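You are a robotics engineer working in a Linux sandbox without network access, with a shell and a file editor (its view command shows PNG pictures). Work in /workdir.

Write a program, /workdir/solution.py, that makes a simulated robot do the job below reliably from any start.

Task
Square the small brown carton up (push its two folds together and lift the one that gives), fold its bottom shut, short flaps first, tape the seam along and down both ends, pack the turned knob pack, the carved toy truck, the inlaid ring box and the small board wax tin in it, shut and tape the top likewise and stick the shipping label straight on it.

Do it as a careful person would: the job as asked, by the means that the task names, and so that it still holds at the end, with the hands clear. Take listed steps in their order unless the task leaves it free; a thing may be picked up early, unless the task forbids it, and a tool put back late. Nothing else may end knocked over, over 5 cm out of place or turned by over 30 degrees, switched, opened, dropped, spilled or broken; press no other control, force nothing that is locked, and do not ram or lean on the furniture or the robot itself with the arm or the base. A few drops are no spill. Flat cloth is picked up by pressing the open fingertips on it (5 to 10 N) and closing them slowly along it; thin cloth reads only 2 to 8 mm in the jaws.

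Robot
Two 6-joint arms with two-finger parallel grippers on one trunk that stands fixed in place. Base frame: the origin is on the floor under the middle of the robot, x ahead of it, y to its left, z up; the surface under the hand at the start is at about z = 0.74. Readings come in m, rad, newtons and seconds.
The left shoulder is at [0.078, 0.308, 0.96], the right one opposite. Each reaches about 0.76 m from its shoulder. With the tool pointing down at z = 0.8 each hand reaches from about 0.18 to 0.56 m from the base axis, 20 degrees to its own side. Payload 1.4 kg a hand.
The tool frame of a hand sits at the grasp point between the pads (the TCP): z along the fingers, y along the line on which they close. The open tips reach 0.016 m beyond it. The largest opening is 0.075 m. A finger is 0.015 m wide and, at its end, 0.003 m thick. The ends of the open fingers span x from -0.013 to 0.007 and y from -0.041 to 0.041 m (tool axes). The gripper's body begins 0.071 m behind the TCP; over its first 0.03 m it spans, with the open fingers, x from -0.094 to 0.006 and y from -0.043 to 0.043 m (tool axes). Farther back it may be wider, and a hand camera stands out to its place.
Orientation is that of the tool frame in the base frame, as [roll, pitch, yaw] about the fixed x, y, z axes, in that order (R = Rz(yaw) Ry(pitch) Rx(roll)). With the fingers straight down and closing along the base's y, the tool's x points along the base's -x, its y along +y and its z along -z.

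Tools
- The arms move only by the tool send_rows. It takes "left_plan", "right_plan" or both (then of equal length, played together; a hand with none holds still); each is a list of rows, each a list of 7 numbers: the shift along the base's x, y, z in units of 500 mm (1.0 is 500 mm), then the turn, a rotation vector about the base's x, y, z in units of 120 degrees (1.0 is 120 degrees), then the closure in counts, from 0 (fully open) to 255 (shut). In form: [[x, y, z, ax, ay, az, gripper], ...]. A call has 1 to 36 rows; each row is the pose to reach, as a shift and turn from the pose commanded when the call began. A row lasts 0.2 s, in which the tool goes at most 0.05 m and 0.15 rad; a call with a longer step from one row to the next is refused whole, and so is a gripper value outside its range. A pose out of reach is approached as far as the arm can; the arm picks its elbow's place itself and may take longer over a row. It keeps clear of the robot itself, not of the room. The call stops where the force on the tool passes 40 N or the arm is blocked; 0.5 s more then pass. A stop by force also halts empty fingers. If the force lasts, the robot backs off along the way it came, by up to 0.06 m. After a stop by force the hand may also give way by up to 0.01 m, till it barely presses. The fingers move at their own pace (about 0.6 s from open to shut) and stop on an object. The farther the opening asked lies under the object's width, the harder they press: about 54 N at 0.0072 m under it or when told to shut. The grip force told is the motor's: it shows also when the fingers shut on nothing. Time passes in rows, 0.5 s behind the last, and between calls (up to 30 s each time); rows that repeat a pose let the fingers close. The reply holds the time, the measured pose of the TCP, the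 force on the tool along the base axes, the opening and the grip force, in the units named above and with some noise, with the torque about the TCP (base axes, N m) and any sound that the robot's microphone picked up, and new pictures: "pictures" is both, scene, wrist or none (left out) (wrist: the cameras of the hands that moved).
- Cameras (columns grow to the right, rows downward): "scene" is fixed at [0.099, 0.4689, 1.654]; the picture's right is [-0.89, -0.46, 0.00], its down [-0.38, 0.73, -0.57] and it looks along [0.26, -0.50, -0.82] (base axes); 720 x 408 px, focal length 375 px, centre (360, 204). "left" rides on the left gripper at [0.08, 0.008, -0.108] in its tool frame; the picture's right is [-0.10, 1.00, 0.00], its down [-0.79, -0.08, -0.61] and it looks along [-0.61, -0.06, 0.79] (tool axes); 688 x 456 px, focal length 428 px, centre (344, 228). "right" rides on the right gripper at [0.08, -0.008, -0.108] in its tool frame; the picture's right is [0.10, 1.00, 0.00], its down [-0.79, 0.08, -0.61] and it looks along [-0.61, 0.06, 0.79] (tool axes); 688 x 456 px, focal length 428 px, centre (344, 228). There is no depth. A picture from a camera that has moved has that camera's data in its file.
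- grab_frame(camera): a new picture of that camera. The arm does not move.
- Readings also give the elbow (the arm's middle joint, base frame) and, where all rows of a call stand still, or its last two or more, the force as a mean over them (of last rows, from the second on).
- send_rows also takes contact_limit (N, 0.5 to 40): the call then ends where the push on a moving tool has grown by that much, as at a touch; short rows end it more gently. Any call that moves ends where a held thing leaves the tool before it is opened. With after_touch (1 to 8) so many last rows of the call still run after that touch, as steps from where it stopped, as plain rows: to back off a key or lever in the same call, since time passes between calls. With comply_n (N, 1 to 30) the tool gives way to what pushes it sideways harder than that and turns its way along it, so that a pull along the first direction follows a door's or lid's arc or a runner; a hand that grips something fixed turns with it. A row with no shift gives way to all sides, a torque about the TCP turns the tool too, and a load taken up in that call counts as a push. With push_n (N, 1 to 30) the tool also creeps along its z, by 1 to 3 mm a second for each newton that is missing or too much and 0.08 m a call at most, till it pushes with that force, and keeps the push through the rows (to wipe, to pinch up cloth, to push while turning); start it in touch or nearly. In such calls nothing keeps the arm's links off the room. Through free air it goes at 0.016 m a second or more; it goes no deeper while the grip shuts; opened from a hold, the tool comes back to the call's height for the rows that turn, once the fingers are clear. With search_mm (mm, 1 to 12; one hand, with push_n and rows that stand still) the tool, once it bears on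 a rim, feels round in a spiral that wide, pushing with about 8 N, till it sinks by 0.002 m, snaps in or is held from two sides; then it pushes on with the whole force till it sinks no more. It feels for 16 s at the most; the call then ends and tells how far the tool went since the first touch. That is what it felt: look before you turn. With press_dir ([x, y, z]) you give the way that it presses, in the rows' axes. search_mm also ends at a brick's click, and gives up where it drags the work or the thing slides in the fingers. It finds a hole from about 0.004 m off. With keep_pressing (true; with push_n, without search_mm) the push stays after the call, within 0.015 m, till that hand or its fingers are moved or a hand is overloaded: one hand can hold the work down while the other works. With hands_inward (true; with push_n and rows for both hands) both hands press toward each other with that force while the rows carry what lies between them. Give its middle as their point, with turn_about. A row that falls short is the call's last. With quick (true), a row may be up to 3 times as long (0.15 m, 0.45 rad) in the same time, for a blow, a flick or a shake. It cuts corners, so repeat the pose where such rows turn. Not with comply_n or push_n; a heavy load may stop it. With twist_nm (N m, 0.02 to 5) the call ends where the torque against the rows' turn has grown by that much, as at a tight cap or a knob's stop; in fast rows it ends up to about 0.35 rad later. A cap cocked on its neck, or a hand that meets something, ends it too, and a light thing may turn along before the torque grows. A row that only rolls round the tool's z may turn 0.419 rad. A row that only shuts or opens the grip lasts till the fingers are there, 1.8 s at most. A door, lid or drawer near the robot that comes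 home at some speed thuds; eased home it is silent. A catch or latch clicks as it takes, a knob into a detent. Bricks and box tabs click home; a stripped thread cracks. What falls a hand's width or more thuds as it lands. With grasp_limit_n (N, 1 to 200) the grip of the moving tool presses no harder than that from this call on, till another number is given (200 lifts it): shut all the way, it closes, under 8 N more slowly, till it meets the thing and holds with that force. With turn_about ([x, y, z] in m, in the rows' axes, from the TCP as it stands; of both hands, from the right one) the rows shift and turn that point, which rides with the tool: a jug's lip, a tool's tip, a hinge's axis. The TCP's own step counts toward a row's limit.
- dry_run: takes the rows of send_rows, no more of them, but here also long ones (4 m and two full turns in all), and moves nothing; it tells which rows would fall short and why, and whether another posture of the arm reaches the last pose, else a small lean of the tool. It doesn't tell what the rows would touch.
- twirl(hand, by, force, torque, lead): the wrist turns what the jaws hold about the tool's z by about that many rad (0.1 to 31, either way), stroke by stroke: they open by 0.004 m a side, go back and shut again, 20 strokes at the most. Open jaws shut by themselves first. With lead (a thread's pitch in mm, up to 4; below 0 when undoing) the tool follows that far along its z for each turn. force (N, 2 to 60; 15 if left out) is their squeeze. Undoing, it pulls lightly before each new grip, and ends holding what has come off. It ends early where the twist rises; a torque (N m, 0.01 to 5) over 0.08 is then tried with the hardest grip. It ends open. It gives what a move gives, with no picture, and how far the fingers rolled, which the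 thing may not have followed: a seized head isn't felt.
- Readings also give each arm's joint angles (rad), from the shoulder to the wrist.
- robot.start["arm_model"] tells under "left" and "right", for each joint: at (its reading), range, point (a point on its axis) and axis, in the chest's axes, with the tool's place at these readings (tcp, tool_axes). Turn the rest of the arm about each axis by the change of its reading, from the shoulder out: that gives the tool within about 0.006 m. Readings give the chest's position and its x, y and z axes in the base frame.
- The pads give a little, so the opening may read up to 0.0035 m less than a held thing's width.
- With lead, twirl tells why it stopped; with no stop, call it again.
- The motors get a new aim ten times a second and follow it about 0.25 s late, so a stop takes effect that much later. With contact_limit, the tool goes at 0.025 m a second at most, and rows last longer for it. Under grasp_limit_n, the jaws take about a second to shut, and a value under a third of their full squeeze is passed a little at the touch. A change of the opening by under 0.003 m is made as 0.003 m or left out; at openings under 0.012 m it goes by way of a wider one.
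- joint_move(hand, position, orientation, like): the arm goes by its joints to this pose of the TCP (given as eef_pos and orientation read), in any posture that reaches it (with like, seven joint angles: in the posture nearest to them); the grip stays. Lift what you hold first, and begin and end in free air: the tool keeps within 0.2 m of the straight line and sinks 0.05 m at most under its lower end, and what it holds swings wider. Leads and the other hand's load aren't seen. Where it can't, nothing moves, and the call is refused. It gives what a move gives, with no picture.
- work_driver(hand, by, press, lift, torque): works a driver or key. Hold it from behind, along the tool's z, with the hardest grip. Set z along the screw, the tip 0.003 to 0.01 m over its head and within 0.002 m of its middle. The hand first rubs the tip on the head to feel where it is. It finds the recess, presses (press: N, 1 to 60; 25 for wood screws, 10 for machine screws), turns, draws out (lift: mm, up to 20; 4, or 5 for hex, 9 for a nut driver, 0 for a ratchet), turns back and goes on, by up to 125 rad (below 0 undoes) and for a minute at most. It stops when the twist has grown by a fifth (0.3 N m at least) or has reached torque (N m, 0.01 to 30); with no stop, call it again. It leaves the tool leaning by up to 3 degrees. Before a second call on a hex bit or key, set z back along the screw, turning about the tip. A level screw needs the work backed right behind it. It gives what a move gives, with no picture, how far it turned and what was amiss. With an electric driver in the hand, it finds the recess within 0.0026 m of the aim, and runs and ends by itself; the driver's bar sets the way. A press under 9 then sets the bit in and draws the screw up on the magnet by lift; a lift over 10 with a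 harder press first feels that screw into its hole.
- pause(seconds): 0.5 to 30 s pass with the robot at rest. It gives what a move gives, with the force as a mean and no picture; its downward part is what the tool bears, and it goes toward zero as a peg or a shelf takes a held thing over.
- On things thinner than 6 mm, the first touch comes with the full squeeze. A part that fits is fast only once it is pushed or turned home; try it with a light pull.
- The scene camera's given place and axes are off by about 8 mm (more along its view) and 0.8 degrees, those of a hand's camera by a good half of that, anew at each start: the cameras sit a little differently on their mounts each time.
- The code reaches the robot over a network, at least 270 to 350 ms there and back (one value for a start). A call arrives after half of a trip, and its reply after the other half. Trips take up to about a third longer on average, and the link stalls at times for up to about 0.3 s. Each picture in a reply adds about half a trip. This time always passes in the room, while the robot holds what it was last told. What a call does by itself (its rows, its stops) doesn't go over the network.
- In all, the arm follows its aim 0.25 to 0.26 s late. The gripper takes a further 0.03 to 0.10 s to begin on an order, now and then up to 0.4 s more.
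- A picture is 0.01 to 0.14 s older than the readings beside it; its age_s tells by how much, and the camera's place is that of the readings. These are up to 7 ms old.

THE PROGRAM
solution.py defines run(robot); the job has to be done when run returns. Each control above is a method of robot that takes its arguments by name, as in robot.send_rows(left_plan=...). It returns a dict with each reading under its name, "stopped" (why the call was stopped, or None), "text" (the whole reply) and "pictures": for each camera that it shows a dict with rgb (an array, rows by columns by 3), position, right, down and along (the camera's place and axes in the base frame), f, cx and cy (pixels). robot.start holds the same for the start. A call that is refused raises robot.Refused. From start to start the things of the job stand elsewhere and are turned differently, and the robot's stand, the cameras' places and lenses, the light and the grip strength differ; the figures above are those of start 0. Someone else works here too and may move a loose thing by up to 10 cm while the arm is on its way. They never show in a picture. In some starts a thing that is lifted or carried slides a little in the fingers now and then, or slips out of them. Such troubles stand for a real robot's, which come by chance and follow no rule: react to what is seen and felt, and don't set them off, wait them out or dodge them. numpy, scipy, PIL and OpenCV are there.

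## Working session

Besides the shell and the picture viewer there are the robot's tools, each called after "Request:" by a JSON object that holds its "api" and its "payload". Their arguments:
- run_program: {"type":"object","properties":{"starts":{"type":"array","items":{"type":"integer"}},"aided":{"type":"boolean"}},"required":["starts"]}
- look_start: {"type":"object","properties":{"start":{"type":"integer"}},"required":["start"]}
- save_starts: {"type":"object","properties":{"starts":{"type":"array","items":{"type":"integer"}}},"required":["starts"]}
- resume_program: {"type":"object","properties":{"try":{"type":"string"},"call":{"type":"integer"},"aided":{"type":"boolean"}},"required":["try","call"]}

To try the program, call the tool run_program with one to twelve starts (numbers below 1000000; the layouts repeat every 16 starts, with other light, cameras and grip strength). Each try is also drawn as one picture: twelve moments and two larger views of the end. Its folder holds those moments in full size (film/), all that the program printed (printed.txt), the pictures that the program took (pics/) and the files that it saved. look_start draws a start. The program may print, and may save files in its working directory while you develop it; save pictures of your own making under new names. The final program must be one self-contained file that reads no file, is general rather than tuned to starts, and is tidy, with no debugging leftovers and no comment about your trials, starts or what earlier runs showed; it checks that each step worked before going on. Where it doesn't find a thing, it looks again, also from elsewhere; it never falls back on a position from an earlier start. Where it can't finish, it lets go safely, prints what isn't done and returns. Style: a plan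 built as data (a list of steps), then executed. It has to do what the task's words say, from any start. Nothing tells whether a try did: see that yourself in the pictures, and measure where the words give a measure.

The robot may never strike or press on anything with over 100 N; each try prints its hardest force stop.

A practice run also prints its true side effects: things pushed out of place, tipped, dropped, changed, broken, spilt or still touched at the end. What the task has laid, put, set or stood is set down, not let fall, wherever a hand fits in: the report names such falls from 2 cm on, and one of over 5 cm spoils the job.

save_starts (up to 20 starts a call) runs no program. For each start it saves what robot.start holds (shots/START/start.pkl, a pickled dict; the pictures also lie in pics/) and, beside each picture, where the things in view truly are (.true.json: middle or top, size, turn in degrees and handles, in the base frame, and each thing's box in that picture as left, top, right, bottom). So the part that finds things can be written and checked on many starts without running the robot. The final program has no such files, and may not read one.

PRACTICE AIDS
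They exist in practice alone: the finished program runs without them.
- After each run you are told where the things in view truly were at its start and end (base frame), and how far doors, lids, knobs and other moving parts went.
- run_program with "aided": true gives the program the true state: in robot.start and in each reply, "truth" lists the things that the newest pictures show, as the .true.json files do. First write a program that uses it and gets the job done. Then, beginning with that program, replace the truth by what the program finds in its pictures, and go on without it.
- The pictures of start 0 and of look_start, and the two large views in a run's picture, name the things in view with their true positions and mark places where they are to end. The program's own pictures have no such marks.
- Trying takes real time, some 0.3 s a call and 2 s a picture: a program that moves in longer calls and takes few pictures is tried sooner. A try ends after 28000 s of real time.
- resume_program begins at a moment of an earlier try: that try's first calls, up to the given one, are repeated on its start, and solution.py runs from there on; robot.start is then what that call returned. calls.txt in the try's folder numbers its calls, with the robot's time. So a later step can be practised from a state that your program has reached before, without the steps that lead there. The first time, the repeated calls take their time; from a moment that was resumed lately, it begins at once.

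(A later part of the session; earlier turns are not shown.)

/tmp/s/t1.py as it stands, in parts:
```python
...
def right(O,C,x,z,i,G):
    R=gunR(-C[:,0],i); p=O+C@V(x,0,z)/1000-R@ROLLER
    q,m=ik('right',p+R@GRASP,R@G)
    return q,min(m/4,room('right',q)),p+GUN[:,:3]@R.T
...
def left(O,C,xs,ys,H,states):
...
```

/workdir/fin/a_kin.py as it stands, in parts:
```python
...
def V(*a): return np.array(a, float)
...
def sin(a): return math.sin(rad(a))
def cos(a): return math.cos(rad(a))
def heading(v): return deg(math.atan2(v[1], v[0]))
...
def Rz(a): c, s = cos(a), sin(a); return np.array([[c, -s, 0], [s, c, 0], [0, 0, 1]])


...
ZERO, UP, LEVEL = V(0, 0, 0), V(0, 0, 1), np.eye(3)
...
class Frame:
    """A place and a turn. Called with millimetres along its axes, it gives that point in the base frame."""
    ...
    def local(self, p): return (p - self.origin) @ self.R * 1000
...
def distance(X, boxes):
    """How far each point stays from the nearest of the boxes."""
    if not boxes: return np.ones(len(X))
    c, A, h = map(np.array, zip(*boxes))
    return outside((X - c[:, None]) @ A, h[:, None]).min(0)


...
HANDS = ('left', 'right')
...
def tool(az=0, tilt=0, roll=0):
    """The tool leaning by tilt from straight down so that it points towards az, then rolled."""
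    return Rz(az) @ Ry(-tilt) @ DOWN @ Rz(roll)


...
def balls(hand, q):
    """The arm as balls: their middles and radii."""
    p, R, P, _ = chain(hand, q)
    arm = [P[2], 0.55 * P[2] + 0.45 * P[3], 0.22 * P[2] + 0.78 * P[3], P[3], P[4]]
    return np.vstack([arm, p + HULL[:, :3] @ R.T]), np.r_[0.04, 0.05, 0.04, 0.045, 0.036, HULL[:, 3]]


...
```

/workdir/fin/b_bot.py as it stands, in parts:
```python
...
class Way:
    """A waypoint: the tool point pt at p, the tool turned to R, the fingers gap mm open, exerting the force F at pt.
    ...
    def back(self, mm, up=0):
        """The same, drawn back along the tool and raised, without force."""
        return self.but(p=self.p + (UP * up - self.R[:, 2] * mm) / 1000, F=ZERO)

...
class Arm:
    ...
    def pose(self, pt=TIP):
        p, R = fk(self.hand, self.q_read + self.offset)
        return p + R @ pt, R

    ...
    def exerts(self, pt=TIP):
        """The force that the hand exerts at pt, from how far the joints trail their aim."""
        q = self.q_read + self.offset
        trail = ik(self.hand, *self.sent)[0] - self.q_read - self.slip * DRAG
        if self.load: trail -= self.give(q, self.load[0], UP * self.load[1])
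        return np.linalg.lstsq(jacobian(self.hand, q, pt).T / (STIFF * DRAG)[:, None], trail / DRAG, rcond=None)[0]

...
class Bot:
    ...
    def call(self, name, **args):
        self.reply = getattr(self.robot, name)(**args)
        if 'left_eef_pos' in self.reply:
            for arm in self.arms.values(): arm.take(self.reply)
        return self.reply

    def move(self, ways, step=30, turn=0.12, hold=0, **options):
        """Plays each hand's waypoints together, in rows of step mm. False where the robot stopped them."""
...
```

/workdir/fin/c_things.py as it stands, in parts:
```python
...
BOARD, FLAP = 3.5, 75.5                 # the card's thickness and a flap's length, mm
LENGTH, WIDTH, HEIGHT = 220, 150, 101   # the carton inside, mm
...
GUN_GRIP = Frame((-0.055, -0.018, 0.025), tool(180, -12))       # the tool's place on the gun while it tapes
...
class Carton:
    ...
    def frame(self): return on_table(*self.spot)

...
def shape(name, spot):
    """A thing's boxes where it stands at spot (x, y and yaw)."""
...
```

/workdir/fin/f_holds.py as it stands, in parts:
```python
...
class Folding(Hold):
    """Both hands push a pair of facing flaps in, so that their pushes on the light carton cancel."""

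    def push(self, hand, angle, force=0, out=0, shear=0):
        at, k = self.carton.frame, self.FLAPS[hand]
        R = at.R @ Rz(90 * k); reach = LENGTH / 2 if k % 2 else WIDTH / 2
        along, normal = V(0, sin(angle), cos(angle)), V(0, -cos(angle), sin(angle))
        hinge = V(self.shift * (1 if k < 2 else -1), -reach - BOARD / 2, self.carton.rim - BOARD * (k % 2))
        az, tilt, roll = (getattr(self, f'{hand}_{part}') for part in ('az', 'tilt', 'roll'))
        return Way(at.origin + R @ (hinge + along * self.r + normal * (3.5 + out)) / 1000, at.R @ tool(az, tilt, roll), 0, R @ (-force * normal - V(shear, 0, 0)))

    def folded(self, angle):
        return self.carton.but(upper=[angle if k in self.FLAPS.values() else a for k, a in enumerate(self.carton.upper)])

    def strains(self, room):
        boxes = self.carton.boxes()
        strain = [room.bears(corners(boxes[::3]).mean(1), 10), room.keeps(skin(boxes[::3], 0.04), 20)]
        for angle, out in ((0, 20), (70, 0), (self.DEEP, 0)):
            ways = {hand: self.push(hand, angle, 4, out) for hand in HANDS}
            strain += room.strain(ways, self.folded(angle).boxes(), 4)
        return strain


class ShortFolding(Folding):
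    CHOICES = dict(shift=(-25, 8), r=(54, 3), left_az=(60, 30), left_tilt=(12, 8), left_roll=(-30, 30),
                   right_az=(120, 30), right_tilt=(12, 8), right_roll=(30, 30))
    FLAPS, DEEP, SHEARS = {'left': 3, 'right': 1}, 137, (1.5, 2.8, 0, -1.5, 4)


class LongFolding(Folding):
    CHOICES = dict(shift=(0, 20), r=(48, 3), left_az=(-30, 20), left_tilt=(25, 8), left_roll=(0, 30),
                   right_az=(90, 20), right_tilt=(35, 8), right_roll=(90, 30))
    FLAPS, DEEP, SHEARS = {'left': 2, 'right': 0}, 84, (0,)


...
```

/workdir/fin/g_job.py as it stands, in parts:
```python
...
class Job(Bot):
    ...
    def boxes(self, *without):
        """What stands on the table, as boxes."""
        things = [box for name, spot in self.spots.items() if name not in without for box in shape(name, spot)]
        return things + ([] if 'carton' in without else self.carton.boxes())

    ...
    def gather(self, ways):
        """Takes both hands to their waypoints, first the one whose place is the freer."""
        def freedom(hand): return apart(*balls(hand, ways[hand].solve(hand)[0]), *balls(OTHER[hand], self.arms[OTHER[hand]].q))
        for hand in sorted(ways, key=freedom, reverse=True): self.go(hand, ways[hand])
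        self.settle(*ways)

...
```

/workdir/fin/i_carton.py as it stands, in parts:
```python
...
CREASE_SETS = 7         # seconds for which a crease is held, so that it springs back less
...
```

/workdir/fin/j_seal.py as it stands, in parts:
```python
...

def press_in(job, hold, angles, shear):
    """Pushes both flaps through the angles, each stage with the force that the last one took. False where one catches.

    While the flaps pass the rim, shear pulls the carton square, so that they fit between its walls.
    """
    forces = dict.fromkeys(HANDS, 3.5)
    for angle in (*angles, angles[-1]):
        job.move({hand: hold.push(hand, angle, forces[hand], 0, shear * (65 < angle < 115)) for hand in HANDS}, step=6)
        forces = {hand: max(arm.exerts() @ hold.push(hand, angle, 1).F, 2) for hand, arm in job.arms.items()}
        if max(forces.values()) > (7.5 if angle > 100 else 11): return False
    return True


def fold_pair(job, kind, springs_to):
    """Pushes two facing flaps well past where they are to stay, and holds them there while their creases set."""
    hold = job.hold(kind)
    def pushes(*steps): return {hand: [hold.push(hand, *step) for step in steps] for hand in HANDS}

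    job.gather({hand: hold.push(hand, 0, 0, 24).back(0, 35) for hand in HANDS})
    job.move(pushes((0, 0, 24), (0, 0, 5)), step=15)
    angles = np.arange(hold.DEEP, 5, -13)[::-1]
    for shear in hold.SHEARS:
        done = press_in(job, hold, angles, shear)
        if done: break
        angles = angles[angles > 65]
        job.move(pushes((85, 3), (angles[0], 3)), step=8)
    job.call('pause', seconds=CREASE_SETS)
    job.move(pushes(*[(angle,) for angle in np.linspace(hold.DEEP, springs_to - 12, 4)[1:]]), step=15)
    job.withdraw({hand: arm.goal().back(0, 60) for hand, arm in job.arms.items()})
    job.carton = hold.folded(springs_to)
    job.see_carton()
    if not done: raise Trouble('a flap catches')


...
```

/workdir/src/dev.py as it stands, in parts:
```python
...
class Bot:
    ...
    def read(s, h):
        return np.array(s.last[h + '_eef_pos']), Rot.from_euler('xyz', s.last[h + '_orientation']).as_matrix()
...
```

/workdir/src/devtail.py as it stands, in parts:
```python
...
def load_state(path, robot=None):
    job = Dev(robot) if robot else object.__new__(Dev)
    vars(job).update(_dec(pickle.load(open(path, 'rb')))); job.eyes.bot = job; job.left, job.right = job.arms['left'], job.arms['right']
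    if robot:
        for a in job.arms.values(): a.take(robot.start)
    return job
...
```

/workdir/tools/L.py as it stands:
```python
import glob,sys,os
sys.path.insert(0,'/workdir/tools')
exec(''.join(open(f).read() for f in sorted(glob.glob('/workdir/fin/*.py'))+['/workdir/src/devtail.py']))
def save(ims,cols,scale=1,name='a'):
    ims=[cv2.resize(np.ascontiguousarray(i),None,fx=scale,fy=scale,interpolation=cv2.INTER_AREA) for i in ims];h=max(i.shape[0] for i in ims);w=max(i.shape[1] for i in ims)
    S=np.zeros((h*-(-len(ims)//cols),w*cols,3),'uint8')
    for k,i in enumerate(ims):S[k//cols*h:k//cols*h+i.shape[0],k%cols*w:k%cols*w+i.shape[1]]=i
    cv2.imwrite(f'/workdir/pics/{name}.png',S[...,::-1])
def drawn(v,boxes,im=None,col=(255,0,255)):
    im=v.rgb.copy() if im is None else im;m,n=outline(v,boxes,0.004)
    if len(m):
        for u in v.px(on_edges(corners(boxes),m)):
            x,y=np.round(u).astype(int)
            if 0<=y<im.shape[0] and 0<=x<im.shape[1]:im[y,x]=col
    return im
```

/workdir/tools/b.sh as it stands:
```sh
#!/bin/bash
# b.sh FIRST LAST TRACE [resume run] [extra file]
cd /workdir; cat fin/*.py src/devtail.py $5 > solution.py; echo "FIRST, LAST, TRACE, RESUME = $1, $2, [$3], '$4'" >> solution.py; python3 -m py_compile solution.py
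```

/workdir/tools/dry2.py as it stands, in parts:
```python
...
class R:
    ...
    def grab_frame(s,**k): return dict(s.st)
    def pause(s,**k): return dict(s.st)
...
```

Request:
{"api": "resume_program", "payload": {"try": "071_start0", "call": 152, "aided": true}}

```text
start 0: the program ran to its end; ended at 529 s after 69 calls; force stops 0; side effects: none; picture: runs/072_start0/film.png
truly, at the start (base frame, m): small brown carton middle [0.506, -0.221, 0.742], turned -89.0 degrees; turned knob pack middle [0.447, 0.208, 0.758], turned -175.0 degrees; small brown carton inside top [0.461, -0.222, 0.818], turned -89.0 degrees; carved toy truck middle [0.492, 0.017, 0.759], turned 97.0 degrees; inlaid ring box middle [0.363, -0.055, 0.759], turned -13.0 degrees; small board wax tin middle [0.323, 0.085, 0.755], turned -37.0 degrees; shipping label middle [0.594, 0.043, 0.815], turned -102.0 degrees; small brown carton left bottom flap middle [0.42, -0.188, 0.748], turned to 0.0 degrees (shut 90.0, open 0.0); small brown carton front bottom flap middle [0.417, -0.223, 0.742], turned to 0.0 degrees (shut 90.0, open 0.0); small brown carton left wall middle [0.505, -0.186, 0.748], turned to 2.0 degrees (shut 90.0, open 0.0); small brown carton back bottom flap middle [0.42, -0.373, 0.751], turned to 0.0 degrees (shut 90.0, open 0.0); small brown carton back wall middle [0.509, -0.371, 0.751], turned to 178.0 degrees (shut 90.0, open 0.0); small brown carton left top flap middle [0.59, -0.184, 0.748], turned to 0.0 degrees (shut 90.0, open 0.0); small brown carton front top flap middle [0.595, -0.219, 0.742], turned to 0.0 degrees (shut 90.0, open 0.0); small brown carton back top flap middle [0.598, -0.369, 0.751], turned to 0.0 degrees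 (shut 90.0, open 0.0); label feeder middle [0.619, 0.038, 0.777], turned -102.0 degrees
truly, at the end (base frame, m): small brown carton middle [0.342, -0.133, 0.866], turned -46.0 degrees; turned knob pack middle [0.447, 0.208, 0.758], turned -175.0 degrees; small brown carton inside top [0.396, -0.079, 0.911], turned -46.0 degrees; carved toy truck middle [0.557, 0.187, 0.759], turned 96.0 degrees; inlaid ring box middle [0.336, 0.179, 0.759], turned -13.0 degrees; small board wax tin middle [0.323, 0.085, 0.755], turned -37.0 degrees; shipping label middle [0.594, 0.043, 0.815], turned -102.0 degrees; small brown carton left bottom flap middle [0.346, -0.029, 0.919], turned to 81.3 degrees (shut 90.0, open 0.0); small brown carton left wall middle [0.32, -0.001, 0.866], turned to 87.6 degrees (shut 90.0, open 0.0); small brown carton back bottom flap middle [0.441, -0.044, 0.949], turned to 32.4 degrees (shut 90.0, open 0.0); small brown carton front bottom flap middle [0.342, -0.132, 0.955], turned to 1.3 degrees (shut 90.0, open 0.0); small brown carton back wall middle [0.456, -0.03, 0.866], turned to 92.4 degrees (shut 90.0, open 0.0); small brown carton right bottom flap middle [0.451, -0.133, 0.914], turned to 88.2 degrees (shut 90.0, open 0.0); small brown carton left top flap middle [0.32, -0.001, 0.782], turned to 0.0 degrees (shut 90.0, open 0.0); small brown carton back top flap middle [0.455, -0.03, 0.778], turned to 1.2 degrees (shut 90.0, open 0.0); small brown carton front top flap middle [0.342, -0.133, 0.778], turned to 0.1 degrees (shut 90.0, open 0.0)
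truly, parts that move: small brown carton left bottom flap turns from 90 (shut) to 0 (open) degrees: 0 at the start, 0 to 135.6 on the way, 81.3 at the end; small brown carton front bottom flap turns from 90 (shut) to 0 (open) degrees: 0 at the start, -6.7 to 12.4 on the way, 1.3 at the end; small brown carton left wall turns from 90 (shut) to 0 (open) degrees: 2 at the start, 2 to 135 on the way, 87.6 at the end; small brown carton back bottom flap turns from 90 (shut) to 0 (open) degrees: 0 at the start, -15.7 to 65.5 on the way, 32.4 at the end; small brown carton back wall turns from 90 (shut) to 0 (open) degrees: 178 at the start, 45 to 178 on the way, 92.4 at the end; small brown carton left top flap turns from 90 (shut) to 0 (open) degrees: 0 at the start, 0 to 0 on the way, 0 at the end; small brown carton front top flap turns from 90 (shut) to 0 (open) degrees: 0 at the start, -9 to 1.5 on the way, 0.1 at the end; small brown carton back top flap turns from 90 (shut) to 0 (open) degrees: 0 at the start, 0 to 11.2 on the way, 1.2 at the end
8 -20 208] F[-5 -1 -5] bb=-6 fb=-7 ft=2 lb=51 lW=82 rb=47 c[362 -130 866]-39/90
#179 l[-69 -22 171] F[2 1 -3] r[66 -28 186] F[-3 -2 -4] bb=-4 fb=-2 ft=2 lb=98 lW=88 rb=79 c[362 -131 866]-40/90
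#180 l[-69 -21 169] F[1 1 -0] r[66 -28 177] F[-2 -1 -3] bb=-4 fb=-2 ft=2 lb=100 lW=88 rb=93 c[362 -131 866]-40/90
#181 l[-66 -20 159] F[0 1 0] r[67 -28 169] F[-1 -1 -3] bb=-4 fb=-2 ft=2 lb=111 lW=88 rb=105 c[362 -131 866]-40/90
#182 l[-67 -20 155] F[0 1 -2] r[71 -29 160] F[-0 -0 -3] bb=-4 fb=-2 ft=2 lb=116 lW=88 rb=118 c[362 -131 866]-40/90
#183 l[-64 -24 143] F[-2 0 -0] r[73 -27 148] F[1 1 -3] bb=-4 fb=-2 ft=2 lb=124 lW=88 rb=133 c[362 -131 866]-40/90
#184 l[-72 -24 134] F[-2 0 -0] r[73 -25 136] F[2 0 -2] bb=-4 fb=-2 lb=136 lW=88 rb=143 c[362 -131 866]-40/90
#185 l[-72 -24 134] F[-2 0 -0] r[74 -25 135] F[2 -1 -2] bb=-4 fb=-2 lb=136 lW=88 rb=145 c[362 -131 866]-40/90
#187 l[-63 -24 191] F[-0 0 1] r[58 -25 188] F[0 -1 2] bb=-4 fb=-2 lb=82 lW=88 rb=88 c[361 -131 866]-40/90
#188 l[-62 -23 223] F[-0 0 0] r[61 -24 254] F[0 -0 -0] bb=-4 fb=-2 lb=82 lW=88 rb=88 c[361 -131 866]-40/90
  see #197 [419 -69 -39] 0.82 n5 sk88 [-1 84 -3 84] err[4 8 0]1
6 short #197 t0 cpu3 bb=-4 fb=-2 lb=82 lW=88 rb=88 c[361 -131 866]-40/90
  LongFolding 1 48 -44 35 22 93 33 141 | 0.5
#200 r[1 -104 259] F[0 -1 1] bb=-4 fb=-2 lb=82 lW=88 rb=88 c[361 -131 866]-40/90
#201 l[1 89 220] F[-0 -0 0] r[-1 -88 219] F[-0 -1 1] lb=82 lW=88 rb=88 c[360 -133 866]-40/90
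#202 l[-0 74 219] F[-0 -3 0] r[-1 -78 220] F[0 4 0] bb=12 fb=8 lb=82 lW=88 rb=88 c[363 -130 866]-40/90
#203 l[2 73 219] F[-1 -4 -1] r[-2 -71 217] F[0 5 -2] bb=16 bt=2 fb=11 lb=82 lW=89 rb=88 c[365 -127 866]-41/90
#204 l[4 72 218] F[-1 -5 -2] r[-5 -69 205] F[0 8 -3] bb=20 bt=4 fb=12 lb=82 lW=89 rb=88 c[367 -124 866]-41/90
#205 l[6 67 213] F[-1 -7 -4] r[-9 -69 183] F[1 9 -3] bb=33 bt=4 fb=4 lb=82 lW=88 rb=88 c[370 -119 866]-42/90
#206 l[5 54 198] F[-2 -6 -4] r[-9 -70 174] F[0 10 -6] bb=58 bt=4 ft=-2 lb=86 lW=88 rb=89 c[370 -118 866]-42/90
#207 l[6 62 193] F[-1 -6 -5] r[-8 -60 171] F[0 9 -10] bb=66 bt=11 ft=-9 lb=87 lW=88 rb=89 c[377 -111 866]-42/90
#208 l[7 64 198] F[-1 -5 -2] r[-10 -57 174] F[1 7 -3] bb=62 bt=6 ft=-4 lb=87 lW=88 rb=89 c[377 -108 866]-43/90
#210 l[5 66 220] F[-1 -2 -0] r[-4 -63 202] F[0 2 2] bb=48 lb=85 lW=88 rb=89 c[371 -122 895]-40/102
#211 l[1 59 275] F[-0 -1 -0] r[2 -52 274] F[-0 0 0] bb=32 lb=81 lW=88 rb=88 c[342 -133 866]-46/90
  see #221 [404 -78 -44] 0.52 n5 sk88 [50 84 50 84] err[4 6 0]2
FAILED 7 long #221: a flap catches
```

```bash
cd /workdir && python3 - <<'E'
p='fin/f_holds.py'; s=open(p).read()
a=s.index("    def push(self, hand, angle"); b=s.index("    def folded(self, angle)")
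s=s[:a]+'''    def hinge(self, hand):
        """The frame of a hand's flap: x along the hinge, y into the carton, z up."""
        at, k = self.carton.frame, self.FLAPS[hand]
        R, reach = at.R @ Rz(90 * k), LENGTH / 2 if k % 2 else WIDTH / 2
        return Frame(at.origin + R @ V(self.shift * (1 if k < 2 else -1), -reach - BOARD / 2, self.carton.rim - BOARD * (k % 2)) / 1000, R)

    def push(self, hand, angle, force=0, out=0, shear=0):
        hinge, along, normal = self.hinge(hand), V(0, sin(angle), cos(angle)), V(0, -cos(angle), sin(angle))
        az, tilt, roll = (getattr(self, f'{hand}_{part}') for part in ('az', 'tilt', 'roll'))
        r = np.interp(angle, (30, 85), (62, self.r))
        return Way(hinge(*along * r + normal * (3.5 + out)), self.carton.frame.R @ tool(az, tilt, roll), 0, hinge.along(*-force * normal - V(shear, 0, 0)))

    def angle(self, hand, tip):
        """How far a flap is folded while the fingertip lies on it at tip."""
        _, y, z = self.hinge(hand).local(tip)
        return heading((z, y)) + 4

'''+s[b:]
open(p,'w').write(s)
p='fin/j_seal.py'; s=open(p).read()
a=s.index("def press_in"); b=s.index("    job.call('pause', seconds=CREASE_SETS)")
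s=s[:a]+'''def press_in(job, hold, shear):
    """Pushes both flaps in by stages, each with the force that the last one took. False where a flap catches.

    While the flaps pass the rim, shear pulls the carton square, so that they fit between its walls.
    """
    forces = dict.fromkeys(HANDS, 3.5)
    for _ in range(22):
        reached = np.mean([hold.angle(hand, arm.pose()[0]) for hand, arm in job.arms.items()])
        if reached > hold.DEEP - 4: return True
        angle = min(reached + 15, hold.DEEP)
        job.move({hand: hold.push(hand, angle, forces[hand], 0, shear * (65 < angle < 115)) for hand in HANDS}, step=6)
        forces = {hand: max(arm.exerts() @ hold.push(hand, angle, 1).F, 2) for hand, arm in job.arms.items()}
        if max(forces.values()) > (7.5 if angle > 100 else 14): break
    return False


def fold_pair(job, kind, springs_to):
    """Pushes two facing flaps well past where they are to stay, and holds them there while their creases set."""
    hold = job.hold(kind)
    def pushes(*steps): return {hand: [hold.push(hand, *step) for step in steps] for hand in HANDS}

    job.gather({hand: hold.push(hand, 0, 0, 24).back(0, 30) for hand in HANDS})
    job.move(pushes((0, 0, 24), (0, 0, 5)), step=15)
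    for shear in hold.SHEARS:
        done = press_in(job, hold, shear)
        if done: break
        job.move(pushes((80, 3), (62, 2)), step=8)
'''+s[b:]
open(p,'w').write(s)
E
tools/b.sh 7 9 "7,9" 072_start0
```

```text
(no output)
```

Request:
{"api": "resume_program", "payload": {"try": "072_start0", "call": 197, "aided": true}}

```text
start 0: the program ran to its end; ended at 592 s after 47 calls; force stops 0; side effects: gp carton back bottom is still touched; picture: runs/073_start0/film.png
truly, at the start (base frame, m): small brown carton middle [0.506, -0.221, 0.742], turned -89.0 degrees; turned knob pack middle [0.447, 0.208, 0.758], turned -175.0 degrees; small brown carton inside top [0.461, -0.222, 0.818], turned -89.0 degrees; carved toy truck middle [0.492, 0.017, 0.759], turned 97.0 degrees; inlaid ring box middle [0.363, -0.055, 0.759], turned -13.0 degrees; small board wax tin middle [0.323, 0.085, 0.755], turned -37.0 degrees; shipping label middle [0.594, 0.043, 0.815], turned -102.0 degrees; small brown carton left bottom flap middle [0.42, -0.188, 0.748], turned to 0.0 degrees (shut 90.0, open 0.0); small brown carton front bottom flap middle [0.417, -0.223, 0.742], turned to 0.0 degrees (shut 90.0, open 0.0); small brown carton left wall middle [0.505, -0.186, 0.748], turned to 2.0 degrees (shut 90.0, open 0.0); small brown carton back bottom flap middle [0.42, -0.373, 0.751], turned to 0.0 degrees (shut 90.0, open 0.0); small brown carton back wall middle [0.509, -0.371, 0.751], turned to 178.0 degrees (shut 90.0, open 0.0); small brown carton left top flap middle [0.59, -0.184, 0.748], turned to 0.0 degrees (shut 90.0, open 0.0); small brown carton front top flap middle [0.595, -0.219, 0.742], turned to 0.0 degrees (shut 90.0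, open 0.0); small brown carton back top flap middle [0.598, -0.369, 0.751], turned to 0.0 degrees (shut 90.0, open 0.0); label feeder middle [0.619, 0.038, 0.777], turned -102.0 degrees
truly, at the end (base frame, m): small brown carton middle [0.391, -0.108, 0.866], turned -36.0 degrees; turned knob pack middle [0.447, 0.208, 0.758], turned -175.0 degrees; small brown carton inside top [0.436, -0.046, 0.911], turned -36.0 degrees; carved toy truck middle [0.557, 0.187, 0.759], turned 96.0 degrees; inlaid ring box middle [0.336, 0.179, 0.759], turned -13.0 degrees; small board wax tin middle [0.323, 0.085, 0.755], turned -37.0 degrees; shipping label middle [0.594, 0.043, 0.815], turned -102.0 degrees; small brown carton left bottom flap middle [0.378, -0.006, 0.913], turned to 89.6 degrees (shut 90.0, open 0.0); small brown carton back bottom flap middle [0.464, -0.018, 0.919], turned to 86.5 degrees (shut 90.0, open 0.0); small brown carton left wall middle [0.348, 0.018, 0.866], turned to 87.4 degrees (shut 90.0, open 0.0); small brown carton front bottom flap middle [0.394, -0.103, 0.955], turned to 8.2 degrees (shut 90.0, open 0.0); small brown carton back wall middle [0.486, 0.013, 0.866], turned to 92.6 degrees (shut 90.0, open 0.0); small brown carton right bottom flap middle [0.499, -0.09, 0.913], turned to 90.0 degrees (shut 90.0, open 0.0); small brown carton left top flap middle [0.348, 0.018, 0.782], turned to 0.0 degrees (shut 90.0, open 0.0); small brown carton back top flap middle [0.486, 0.012, 0.778], turned to 1.0 degrees (shut 90.0, open 0.0); small brown carton right wall middle [0.529, -0.113, 0.866], turned to 87.4 degrees (shut 90.0, open 0.0)
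truly, parts that move: small brown carton left bottom flap turns from 90 (shut) to 0 (open) degrees: 0 at the start, 0 to 135.6 on the way, 89.6 at the end; small brown carton front bottom flap turns from 90 (shut) to 0 (open) degrees: 0 at the start, -6.7 to 22 on the way, 8.2 at the end; small brown carton left wall turns from 90 (shut) to 0 (open) degrees: 2 at the start, 2 to 91 on the way, 87.4 at the end; small brown carton back bottom flap turns from 90 (shut) to 0 (open) degrees: 0 at the start, -15.7 to 90.3 on the way, 86.5 at the end; small brown carton back wall turns from 90 (shut) to 0 (open) degrees: 178 at the start, 89 to 178 on the way, 92.6 at the end; small brown carton left top flap turns from 90 (shut) to 0 (open) degrees: 0 at the start, 0 to 0 on the way, 0 at the end; small brown carton front top flap turns from 90 (shut) to 0 (open) degrees: 0 at the start, -3.1 to 0.6 on the way, -1.3 at the end; small brown carton back top flap turns from 90 (shut) to 0 (open) degrees: 0 at the start, 0 to 5.2 on the way, 1 at the end
  LongFolding 4 49 -38 33 26 91 35 139 | 1.1
#200 r[6 -104 269] F[-0 -1 1] bb=-4 fb=-2 lb=82 lW=88 rb=88 c[361 -131 866]-40/90
#201 l[6 88 236] F[-1 -0 1] r[2 -87 234] F[0 -0 0] bb=-2 lb=82 lW=87 rb=88 c[361 -131 866]-40/90
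#202 l[5 69 235] F[-0 -3 -0] r[3 -74 234] F[0 4 0] bb=12 fb=10 lb=82 lW=89 rb=88 c[363 -131 866]-41/90
#203 l[5 68 233] F[0 -4 -1] r[0 -64 225] F[0 6 -2] bb=18 bt=3 fb=16 lb=82 lW=89 rb=88 c[366 -127 866]-41/90
#204 l[5 63 231] F[0 -6 -2] r[-2 -60 219] F[1 8 -3] bb=23 bt=4 fb=21 lb=82 lW=90 rb=88 c[367 -126 866]-42/90
#205 l[5 62 229] F[1 -7 -4] r[-3 -59 211] F[1 11 -5] bb=26 bt=5 fb=22 ft=-2 lb=83 lW=90 rb=88 c[369 -124 866]-42/90
#206 l[4 51 219] F[-1 -8 -4] r[-7 -60 198] F[1 11 -5] bb=44 fb=18 ft=-3 lb=85 lW=89 rb=88 c[371 -117 866]-42/90
#207 l[-2 30 200] F[-1 -5 -4] r[-7 -58 174] F[1 6 -3] bb=74 bt=4 fb=8 ft=-3 lb=88 lW=88 rb=89 c[377 -109 866]-41/90
#209 l[5 42 222] F[-1 0 1] r[4 -43 224] F[-0 -1 2] bb=43 bt=2 fb=8 lb=85 lW=88 rb=88 c[398 -98 866]-38/90
#210 l[4 45 286] F[-0 -0 0] r[4 -43 285] F[-0 -0 1] bb=43 bt=2 fb=8 lb=85 lW=88 rb=88 c[398 -98 866]-38/90
  see #220 [450 -35 -37] 0.73 n5 sk89 [50 84 50 84] err[2 5 0]1
7 long #220 t0 cpu4 bb=43 bt=2 fb=8 lb=85 lW=88 rb=88 c[398 -98 866]-38/90
  gun #220 0.7 right tilt30 [495 -599 29] [377 -560 35]
8 gun #240 t572 cpu0 
  Taping 84 48 -60 26 -29 51 -45 30 -61 | 0.2
#242 l[-66 5 176] F[1 -1 -14] g39 bb=90 fb=8 lb=90 lW=88 rb=91 c[391 -109 866]-35/90
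  #244 NOTE stopped in row 11 (right hand): the held thing left the tool; the commanded pose is now th []
FAILED 9 tape #244: the right hand was stopped on its way
```

View /workdir/runs/073_start0/film.png

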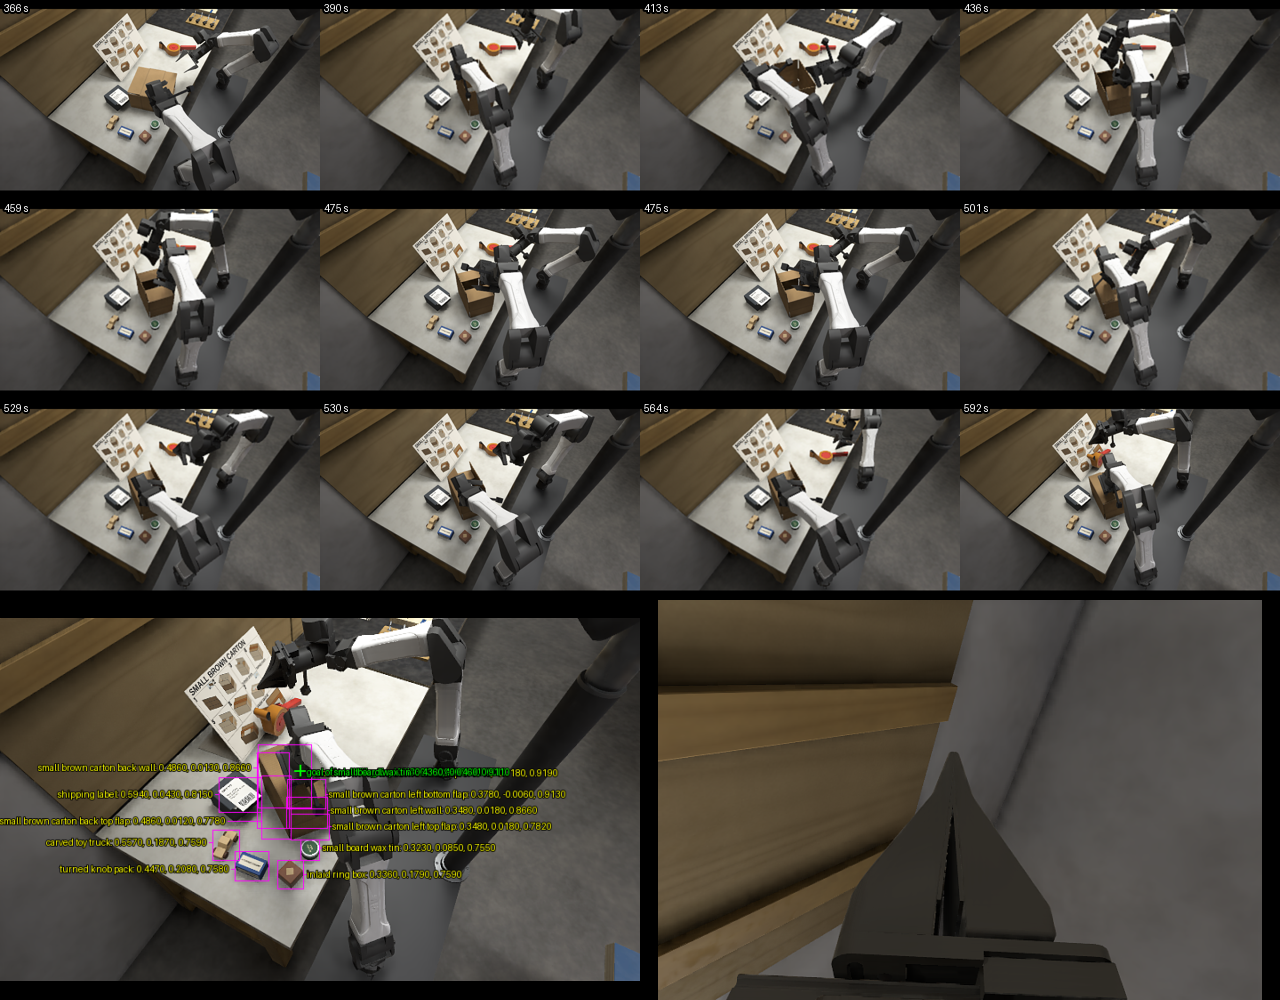

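```bash
cd /workdir && tail -26 runs/073_start0/calls.txt | cut -c1-200; ls runs/073_start0 runs/073_start0/film
```

```text
219 529.6 s grab_frame
220 530.2 s grab_frame
221 537.2 s send_rows
222 537.5 s grab_frame
223 539.4 s send_rows
224 540.6 s send_rows
225 541.9 s send_rows
226 543.8 s send_rows
227 545.6 s send_rows
228 547.6 s send_rows
229 550.1 s send_rows
230 551.7 s send_rows
231 553.0 s send_rows
232 554.6 s send_rows
233 556.3 s send_rows
234 558.0 s send_rows
235 564.3 s send_rows
236 564.6 s grab_frame
237 566.5 s send_rows
238 568.4 s send_rows
239 570.2 s send_rows
240 572.0 s send_rows
241 577.3 s send_rows
242 580.2 s send_rows
243 588.6 s send_rows
244 592.2 s send_rows
runs/073_start0:
calls.txt
fail.pkl
film
film.png
pics
printed.txt
s8.pkl
s9.pkl
solution.py

runs/073_start0/film:
00_366s.png
01_390s.png
02_413s.png
03_436s.png
04_459s.png
05_475s.png
06_475s.png
07_501s.png
08_529s.png
09_530s.png
10_564s.png
11_592s.png
```

```bash
cd /workdir && cat > /tmp/q.py <<'E'
exec(open('/workdir/tools/L.py').read())
j=load_state('runs/073_start0/fail.pkl'); a=j.right
p,R=a.pose(ZERO); print('tcp',p.round(3),'gap',a.gap); G=R@GUN_GRIP.R.T; print('gun axes',G.round(2)); 
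P=p+a.held@R.T; print('clear',{n:round(distance(P,shape(n,s)).min(),3) for n,s in j.spots.items()}, distance(P,j.carton.boxes()).min(), P[:,2].min())
X,r=balls('left',j.left.q); print('left arm',(norm(P[:,None]-X,axis=2)-r).min())
print(j.T.get('red tape gun'))
j=load_state('runs/073_start0/s9.pkl'); print(j.right.gap, j.right.pose(ZERO)[0])
E
python3 /tmp/q.py; python3 -c "
from PIL import Image
a=Image.open('runs/073_start0/film/11_592s.png');print(a.size);w,h=a.size
a.crop((w*0.25,0,w*0.75,h*0.6)).resize((int(w*1.2),int(h*1.44))).save('pics/a.png')"
```

```text
tcp [ 0.587 -0.128  1.096] gap 0.0
gun axes [[ 0.2   0.78 -0.59]
 [-0.04 -0.6  -0.8 ]
 [-0.98  0.18 -0.08]]
clear {'feeder': np.float64(0.103), 'leaflet': np.float64(0.151), 'knob pack': np.float64(0.328), 'toy truck': np.float64(0.27), 'ring box': np.float64(0.364), 'wax tin': np.float64(0.318)} 0.04351600105842181 0.8732066540941941
left arm 0.16310412472760652
{'name': 'red tape gun', 'centre': [0.564, -0.414, 0.986], 'size': [0.307, 0.125, 0.058], 'yaw': 158.0, 'tilt': 81, 'foot_top_z': [0.823, 1.149], 'handles': [[0.577, -0.404, 1.08]]}
21.8 [ 0.338348   -0.60970916  0.8291442 ]
(640, 400)
```

View /workdir/pics/a.png

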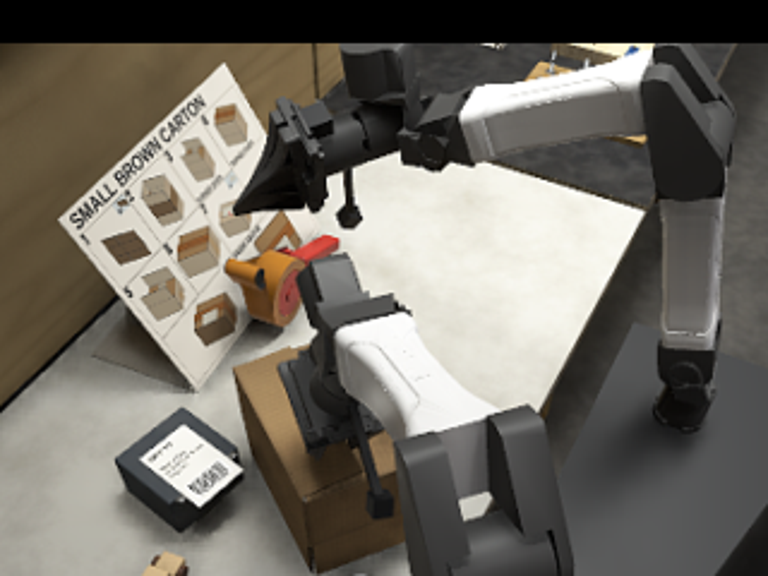

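```bash
cd /workdir && grep -l "left the tool" runs/*/printed.txt | while read f; do echo "== $f"; grep -B3 -A2 "left the tool" $f | cut -c1-170; done | head -90; echo; grep -il "gun" runs/*/printed.txt | tr '\n' ' '
```

```text
== runs/036_start9/printed.txt
#148 l [-73 13 192] F[-4 -3 -7] gap 51.1 bb=59 fb=48 lb=90 lW=89 rb=88 rW=89 c[281 -103 866] -94 t90
#149 l [-73 17 195] F[-4 -4 -7] gap 37.2 bb=56 fb=48 lb=90 lW=89 rb=88 rW=89 c[282 -103 866] -93 t90
  NOTE stopped in row 2 (left hand): the held thing left the tool; the commanded pose is now the measured one []
#150 l [-68 29 212] F[0 0 0] gap 27.1 bb=38 fb=48 lb=90 lW=89 rb=87 rW=89 c[283 -104 866] -93 t90
#151 r [147 -18 106] F[-1 -3 11] gap 21.8 bb=38 fb=48 lb=90 lW=89 rb=87 rW=89 c[282 -102 866] -94 t90
== runs/064_start4/printed.txt
  Dragging 0.01 -0.05 13 -87 -99 29 51 140 -20 8 0 | 0.5
  toy truck #33 0.0 left tilt0 [377 83 -33] [393 140 12]
  wax tin #47 0.0 left tilt10 [387 -76 -146] [493 200 -146]
  #55 NOTE stopped in row 4 (left hand): the held thing left the tool; the commanded pose is now the  []
  wax tin #57 0.0 left tilt10 [382 -74 -146] [493 200 -146]
  wax tin #59 0.0 left tilt0 [363 -64 -145] [493 200 -146]
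== runs/073_start0/printed.txt
8 gun #240 t572 cpu0 
  Taping 84 48 -60 26 -29 51 -45 30 -61 | 0.2
#242 l[-66 5 176] F[1 -1 -14] g39 bb=90 fb=8 lb=90 lW=88 rb=91 c[391 -109 866]-35/90
  #244 NOTE stopped in row 11 (right hand): the held thing left the tool; the commanded pose is now th []
FAILED 9 tape #244: the right hand was stopped on its way

runs/003_start7/printed.txt runs/006_start9/printed.txt runs/007_start9/printed.txt runs/010_start9/printed.txt runs/011_start9/printed.txt runs/064_start10/printed.txt runs/064_start13/printed.txt runs/064_start3/printed.txt runs/073_start0/printed.txt 
```

```bash
cd /workdir && cat > solution.py <<'E'
def run(robot):
    r = robot.pause(seconds=3); print(r['text'][-300:])
    r = robot.grab_frame(camera='scene')
    print([t for t in r['truth'] if 'gun' in t['name']])
E
```

```text
(no output)
```

Request:
{"api": "resume_program", "payload": {"try": "073_start0", "call": 244, "aided": true}}

```text
start 0: the program ran to its end; ended at 596 s after 2 calls; force stops 0; side effects: gp carton back bottom is still touched; gp gun is still touched; picture: runs/074_start0/film.png
truly, at the start (base frame, m): small brown carton middle [0.506, -0.221, 0.742], turned -89.0 degrees; turned knob pack middle [0.447, 0.208, 0.758], turned -175.0 degrees; small brown carton inside top [0.461, -0.222, 0.818], turned -89.0 degrees; carved toy truck middle [0.492, 0.017, 0.759], turned 97.0 degrees; inlaid ring box middle [0.363, -0.055, 0.759], turned -13.0 degrees; small board wax tin middle [0.323, 0.085, 0.755], turned -37.0 degrees; shipping label middle [0.594, 0.043, 0.815], turned -102.0 degrees; small brown carton left bottom flap middle [0.42, -0.188, 0.748], turned to 0.0 degrees (shut 90.0, open 0.0);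 small brown carton front bottom flap middle [0.417, -0.223, 0.742], turned to 0.0 degrees (shut 90.0, open 0.0); small brown carton left wall middle [0.505, -0.186, 0.748], turned to 2.0 degrees (shut 90.0, open 0.0); small brown carton back bottom flap middle [0.42, -0.373, 0.751], turned to 0.0 degrees (shut 90.0, open 0.0); small brown carton back wall middle [0.509, -0.371, 0.751], turned to 178.0 degrees (shut 90.0, open 0.0); small brown carton left top flap middle [0.59, -0.184, 0.748], turned to 0.0 degrees (shut 90.0, open 0.0); small brown carton front top flap middle [0.595, -0.219, 0.742], turned to 0.0 degrees (shut 90.0, open 0.0); small brown carton back top flap middle [0.598, -0.369, 0.751], turned to 0.0 degrees (shut 90.0, open 0.0); label feeder middle [0.619, 0.038, 0.777], turned -102.0 degrees
truly, at the end (base frame, m): small brown carton middle [0.391, -0.109, 0.866], turned -35.0 degrees; turned knob pack middle [0.447, 0.208, 0.758], turned -175.0 degrees; small brown carton inside top [0.436, -0.046, 0.911], turned -35.0 degrees; carved toy truck middle [0.557, 0.187, 0.759], turned 96.0 degrees; inlaid ring box middle [0.336, 0.179, 0.759], turned -13.0 degrees; small board wax tin middle [0.323, 0.085, 0.755], turned -37.0 degrees; shipping label middle [0.594, 0.043, 0.815], turned -102.0 degrees; small brown carton left bottom flap middle [0.377, -0.006, 0.913], turned to 90.3 degrees (shut 90.0, open 0.0); small brown carton back bottom flap middle [0.462, -0.018, 0.917], turned to 90.3 degrees (shut 90.0, open 0.0); small brown carton left wall middle [0.346, 0.017, 0.866], turned to 88.0 degrees (shut 90.0, open 0.0); red tape gun middle [0.586, -0.155, 1.002], turned -41.0 degrees; small brown carton back wall middle [0.484, 0.014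, 0.866], turned to 92.0 degrees (shut 90.0, open 0.0); small brown carton front bottom flap middle [0.395, -0.104, 0.955], turned to 8.2 degrees (shut 90.0, open 0.0); small brown carton right bottom flap middle [0.499, -0.089, 0.913], turned to 90.8 degrees (shut 90.0, open 0.0); small brown carton left top flap middle [0.346, 0.017, 0.781], turned to 0.0 degrees (shut 90.0, open 0.0); small brown carton back top flap middle [0.484, 0.013, 0.778], turned to 0.9 degrees (shut 90.0, open 0.0)
truly, parts that move: small brown carton left bottom flap turns from 90 (shut) to 0 (open) degrees: 0 at the start, 0 to 90.3 on the way, 90.3 at the end; small brown carton front bottom flap turns from 90 (shut) to 0 (open) degrees: 0 at the start, -1.5 to 22 on the way, 8.2 at the end; small brown carton left wall turns from 90 (shut) to 0 (open) degrees: 2 at the start, 2 to 89.8 on the way, 88 at the end; small brown carton back bottom flap turns from 90 (shut) to 0 (open) degrees: 0 at the start, -4.1 to 90.3 on the way, 90.3 at the end; small brown carton back wall turns from 90 (shut) to 0 (open) degrees: 178 at the start, 90.2 to 178 on the way, 92 at the end; small brown carton left top flap turns from 90 (shut) to 0 (open) degrees: 0 at the start, 0 to 0 on the way, 0 at the end; small brown carton front top flap turns from 90 (shut) to 0 (open) degrees: 0 at the start, -3.1 to 0.6 on the way, -1.3 at the end; small brown carton back top flap turns from 90 (shut) to 0 (open) degrees: 0 at the start, 0 to 5.2 on the way, 0.9 at the end
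rist_torque: [0.05, 0.11, -0.01]
right_finger_gap: 0.0218
right_grip_force: 53.7
right_joint angles: [0.112, 0.342, 0.0, 1.663, -0.098, 0.815, -0.25]
right_elbow: [0.168, -0.2881, 1.2092]
chest position: [-0.0003, 0.0002, 0.9598]
chest axes: [[1.0, 0.0, 0.0002], [0.0, 1.0, 0.0], [-0.0002, 0.0, 1.0]]
[{'name': 'red tape gun', 'centre': [0.586, -0.155, 1.002], 'size': [0.307, 0.125, 0.058], 'yaw': -41.0, 'tilt': 90, 'foot_top_z': [0.843, 1.16], 'handles': [[0.566, -0.139, 1.094]]}]
```

```bash
cd /workdir && python3 - <<'E'
p='fin/f_holds.py'; s=open(p).read()
a=s.index("    def push(self, hand, angle"); b=s.index("    def folded(self, angle)")
s=s[:a]+'''    def push(self, hand, angle, effort=0, out=0, shear=0):
        """The fingertip on a flap at this angle. An effort of 1 is the force that the crease usually takes."""
        hinge, along, normal = self.hinge(hand), V(0, sin(angle), cos(angle)), V(0, -cos(angle), sin(angle))
        az, tilt, roll = (getattr(self, f'{hand}_{part}') for part in ('az', 'tilt', 'roll'))
        r = np.interp(angle, (30, 85), (62, self.r))
        force = effort * self.CREASE * np.interp(angle, (0, 10, 24, 45, 80, 110), (0.2, 0.55, 1, 1, 0.65, 0.45)) / r
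        return Way(hinge(*along * r + normal * (3.5 + out)), self.carton.frame.R @ tool(az, tilt, roll), 0, hinge.along(*-force * normal - V(shear, 0, 0)))

    def felt(self, hand, arm):
        """How far a hand has folded its flap, and with what effort."""
        _, y, z = self.hinge(hand).local(arm.pose()[0])
        angle = heading((z, y)) + 4; usual = self.push(hand, angle, 1).F
        return angle, arm.exerts() @ usual / (usual @ usual)

'''+s[b:]
s=s.replace("self.push(hand, angle, 4, out) for hand in HANDS}","self.push(hand, angle, 1, out) for hand in HANDS}")
s=s.replace("FLAPS, DEEP, SHEARS = {'left': 3, 'right': 1}, 137,","FLAPS, CREASE, DEEP, SHEARS = {'left': 3, 'right': 1}, 320, 137,")
s=s.replace("FLAPS, DEEP, SHEARS = {'left': 2, 'right': 0}, 84,","FLAPS, CREASE, DEEP, SHEARS = {'left': 2, 'right': 0}, 470, 84,")
s=s.replace('''    """Both hands push a pair of facing flaps in, so that their pushes on the light carton cancel."""''','''    """Both hands push a pair of facing flaps in, so that their pushes on the light carton cancel.

    CREASE is the greatest torque that such a flap takes, in N mm, and DEEP the angle that it is pushed to.
    """''')
open(p,'w').write(s)
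p='fin/j_seal.py'; s=open(p).read()
a=s.index("    forces = dict.fromkeys(HANDS, 3.5)"); b=s.index("def fold_pair")
s=s[:a]+'''    efforts = V(1, 1)
    for _ in range(22):
        angles, felt = np.transpose([hold.felt(hand, arm) for hand, arm in job.arms.items()])
        if angles.mean() > hold.DEEP - 4: return angles.min() > hold.DEEP - 15
        if angles.mean() > 85 and felt.max() > 2.3 or np.ptp(angles) > 35: break
        if angles.mean() > 15: efforts = np.clip((efforts + felt) / 2, 0.7, 1.7)
        angle = min(max(angles.mean(), 0) + 14, hold.DEEP)
        job.move({hand: hold.push(hand, angle, effort, 0, shear * (65 < angle < 115)) for hand, effort in zip(HANDS, efforts)}, step=5)
    return False


'''+s[b:]
s=s.replace("pushes((80, 3), (62, 2))","pushes((80, 0.8), (62, 0.4))")
open(p,'w').write(s)
E
tools/b.sh 7 9 "7,9" 072_start0
```

```text
(no output)
```

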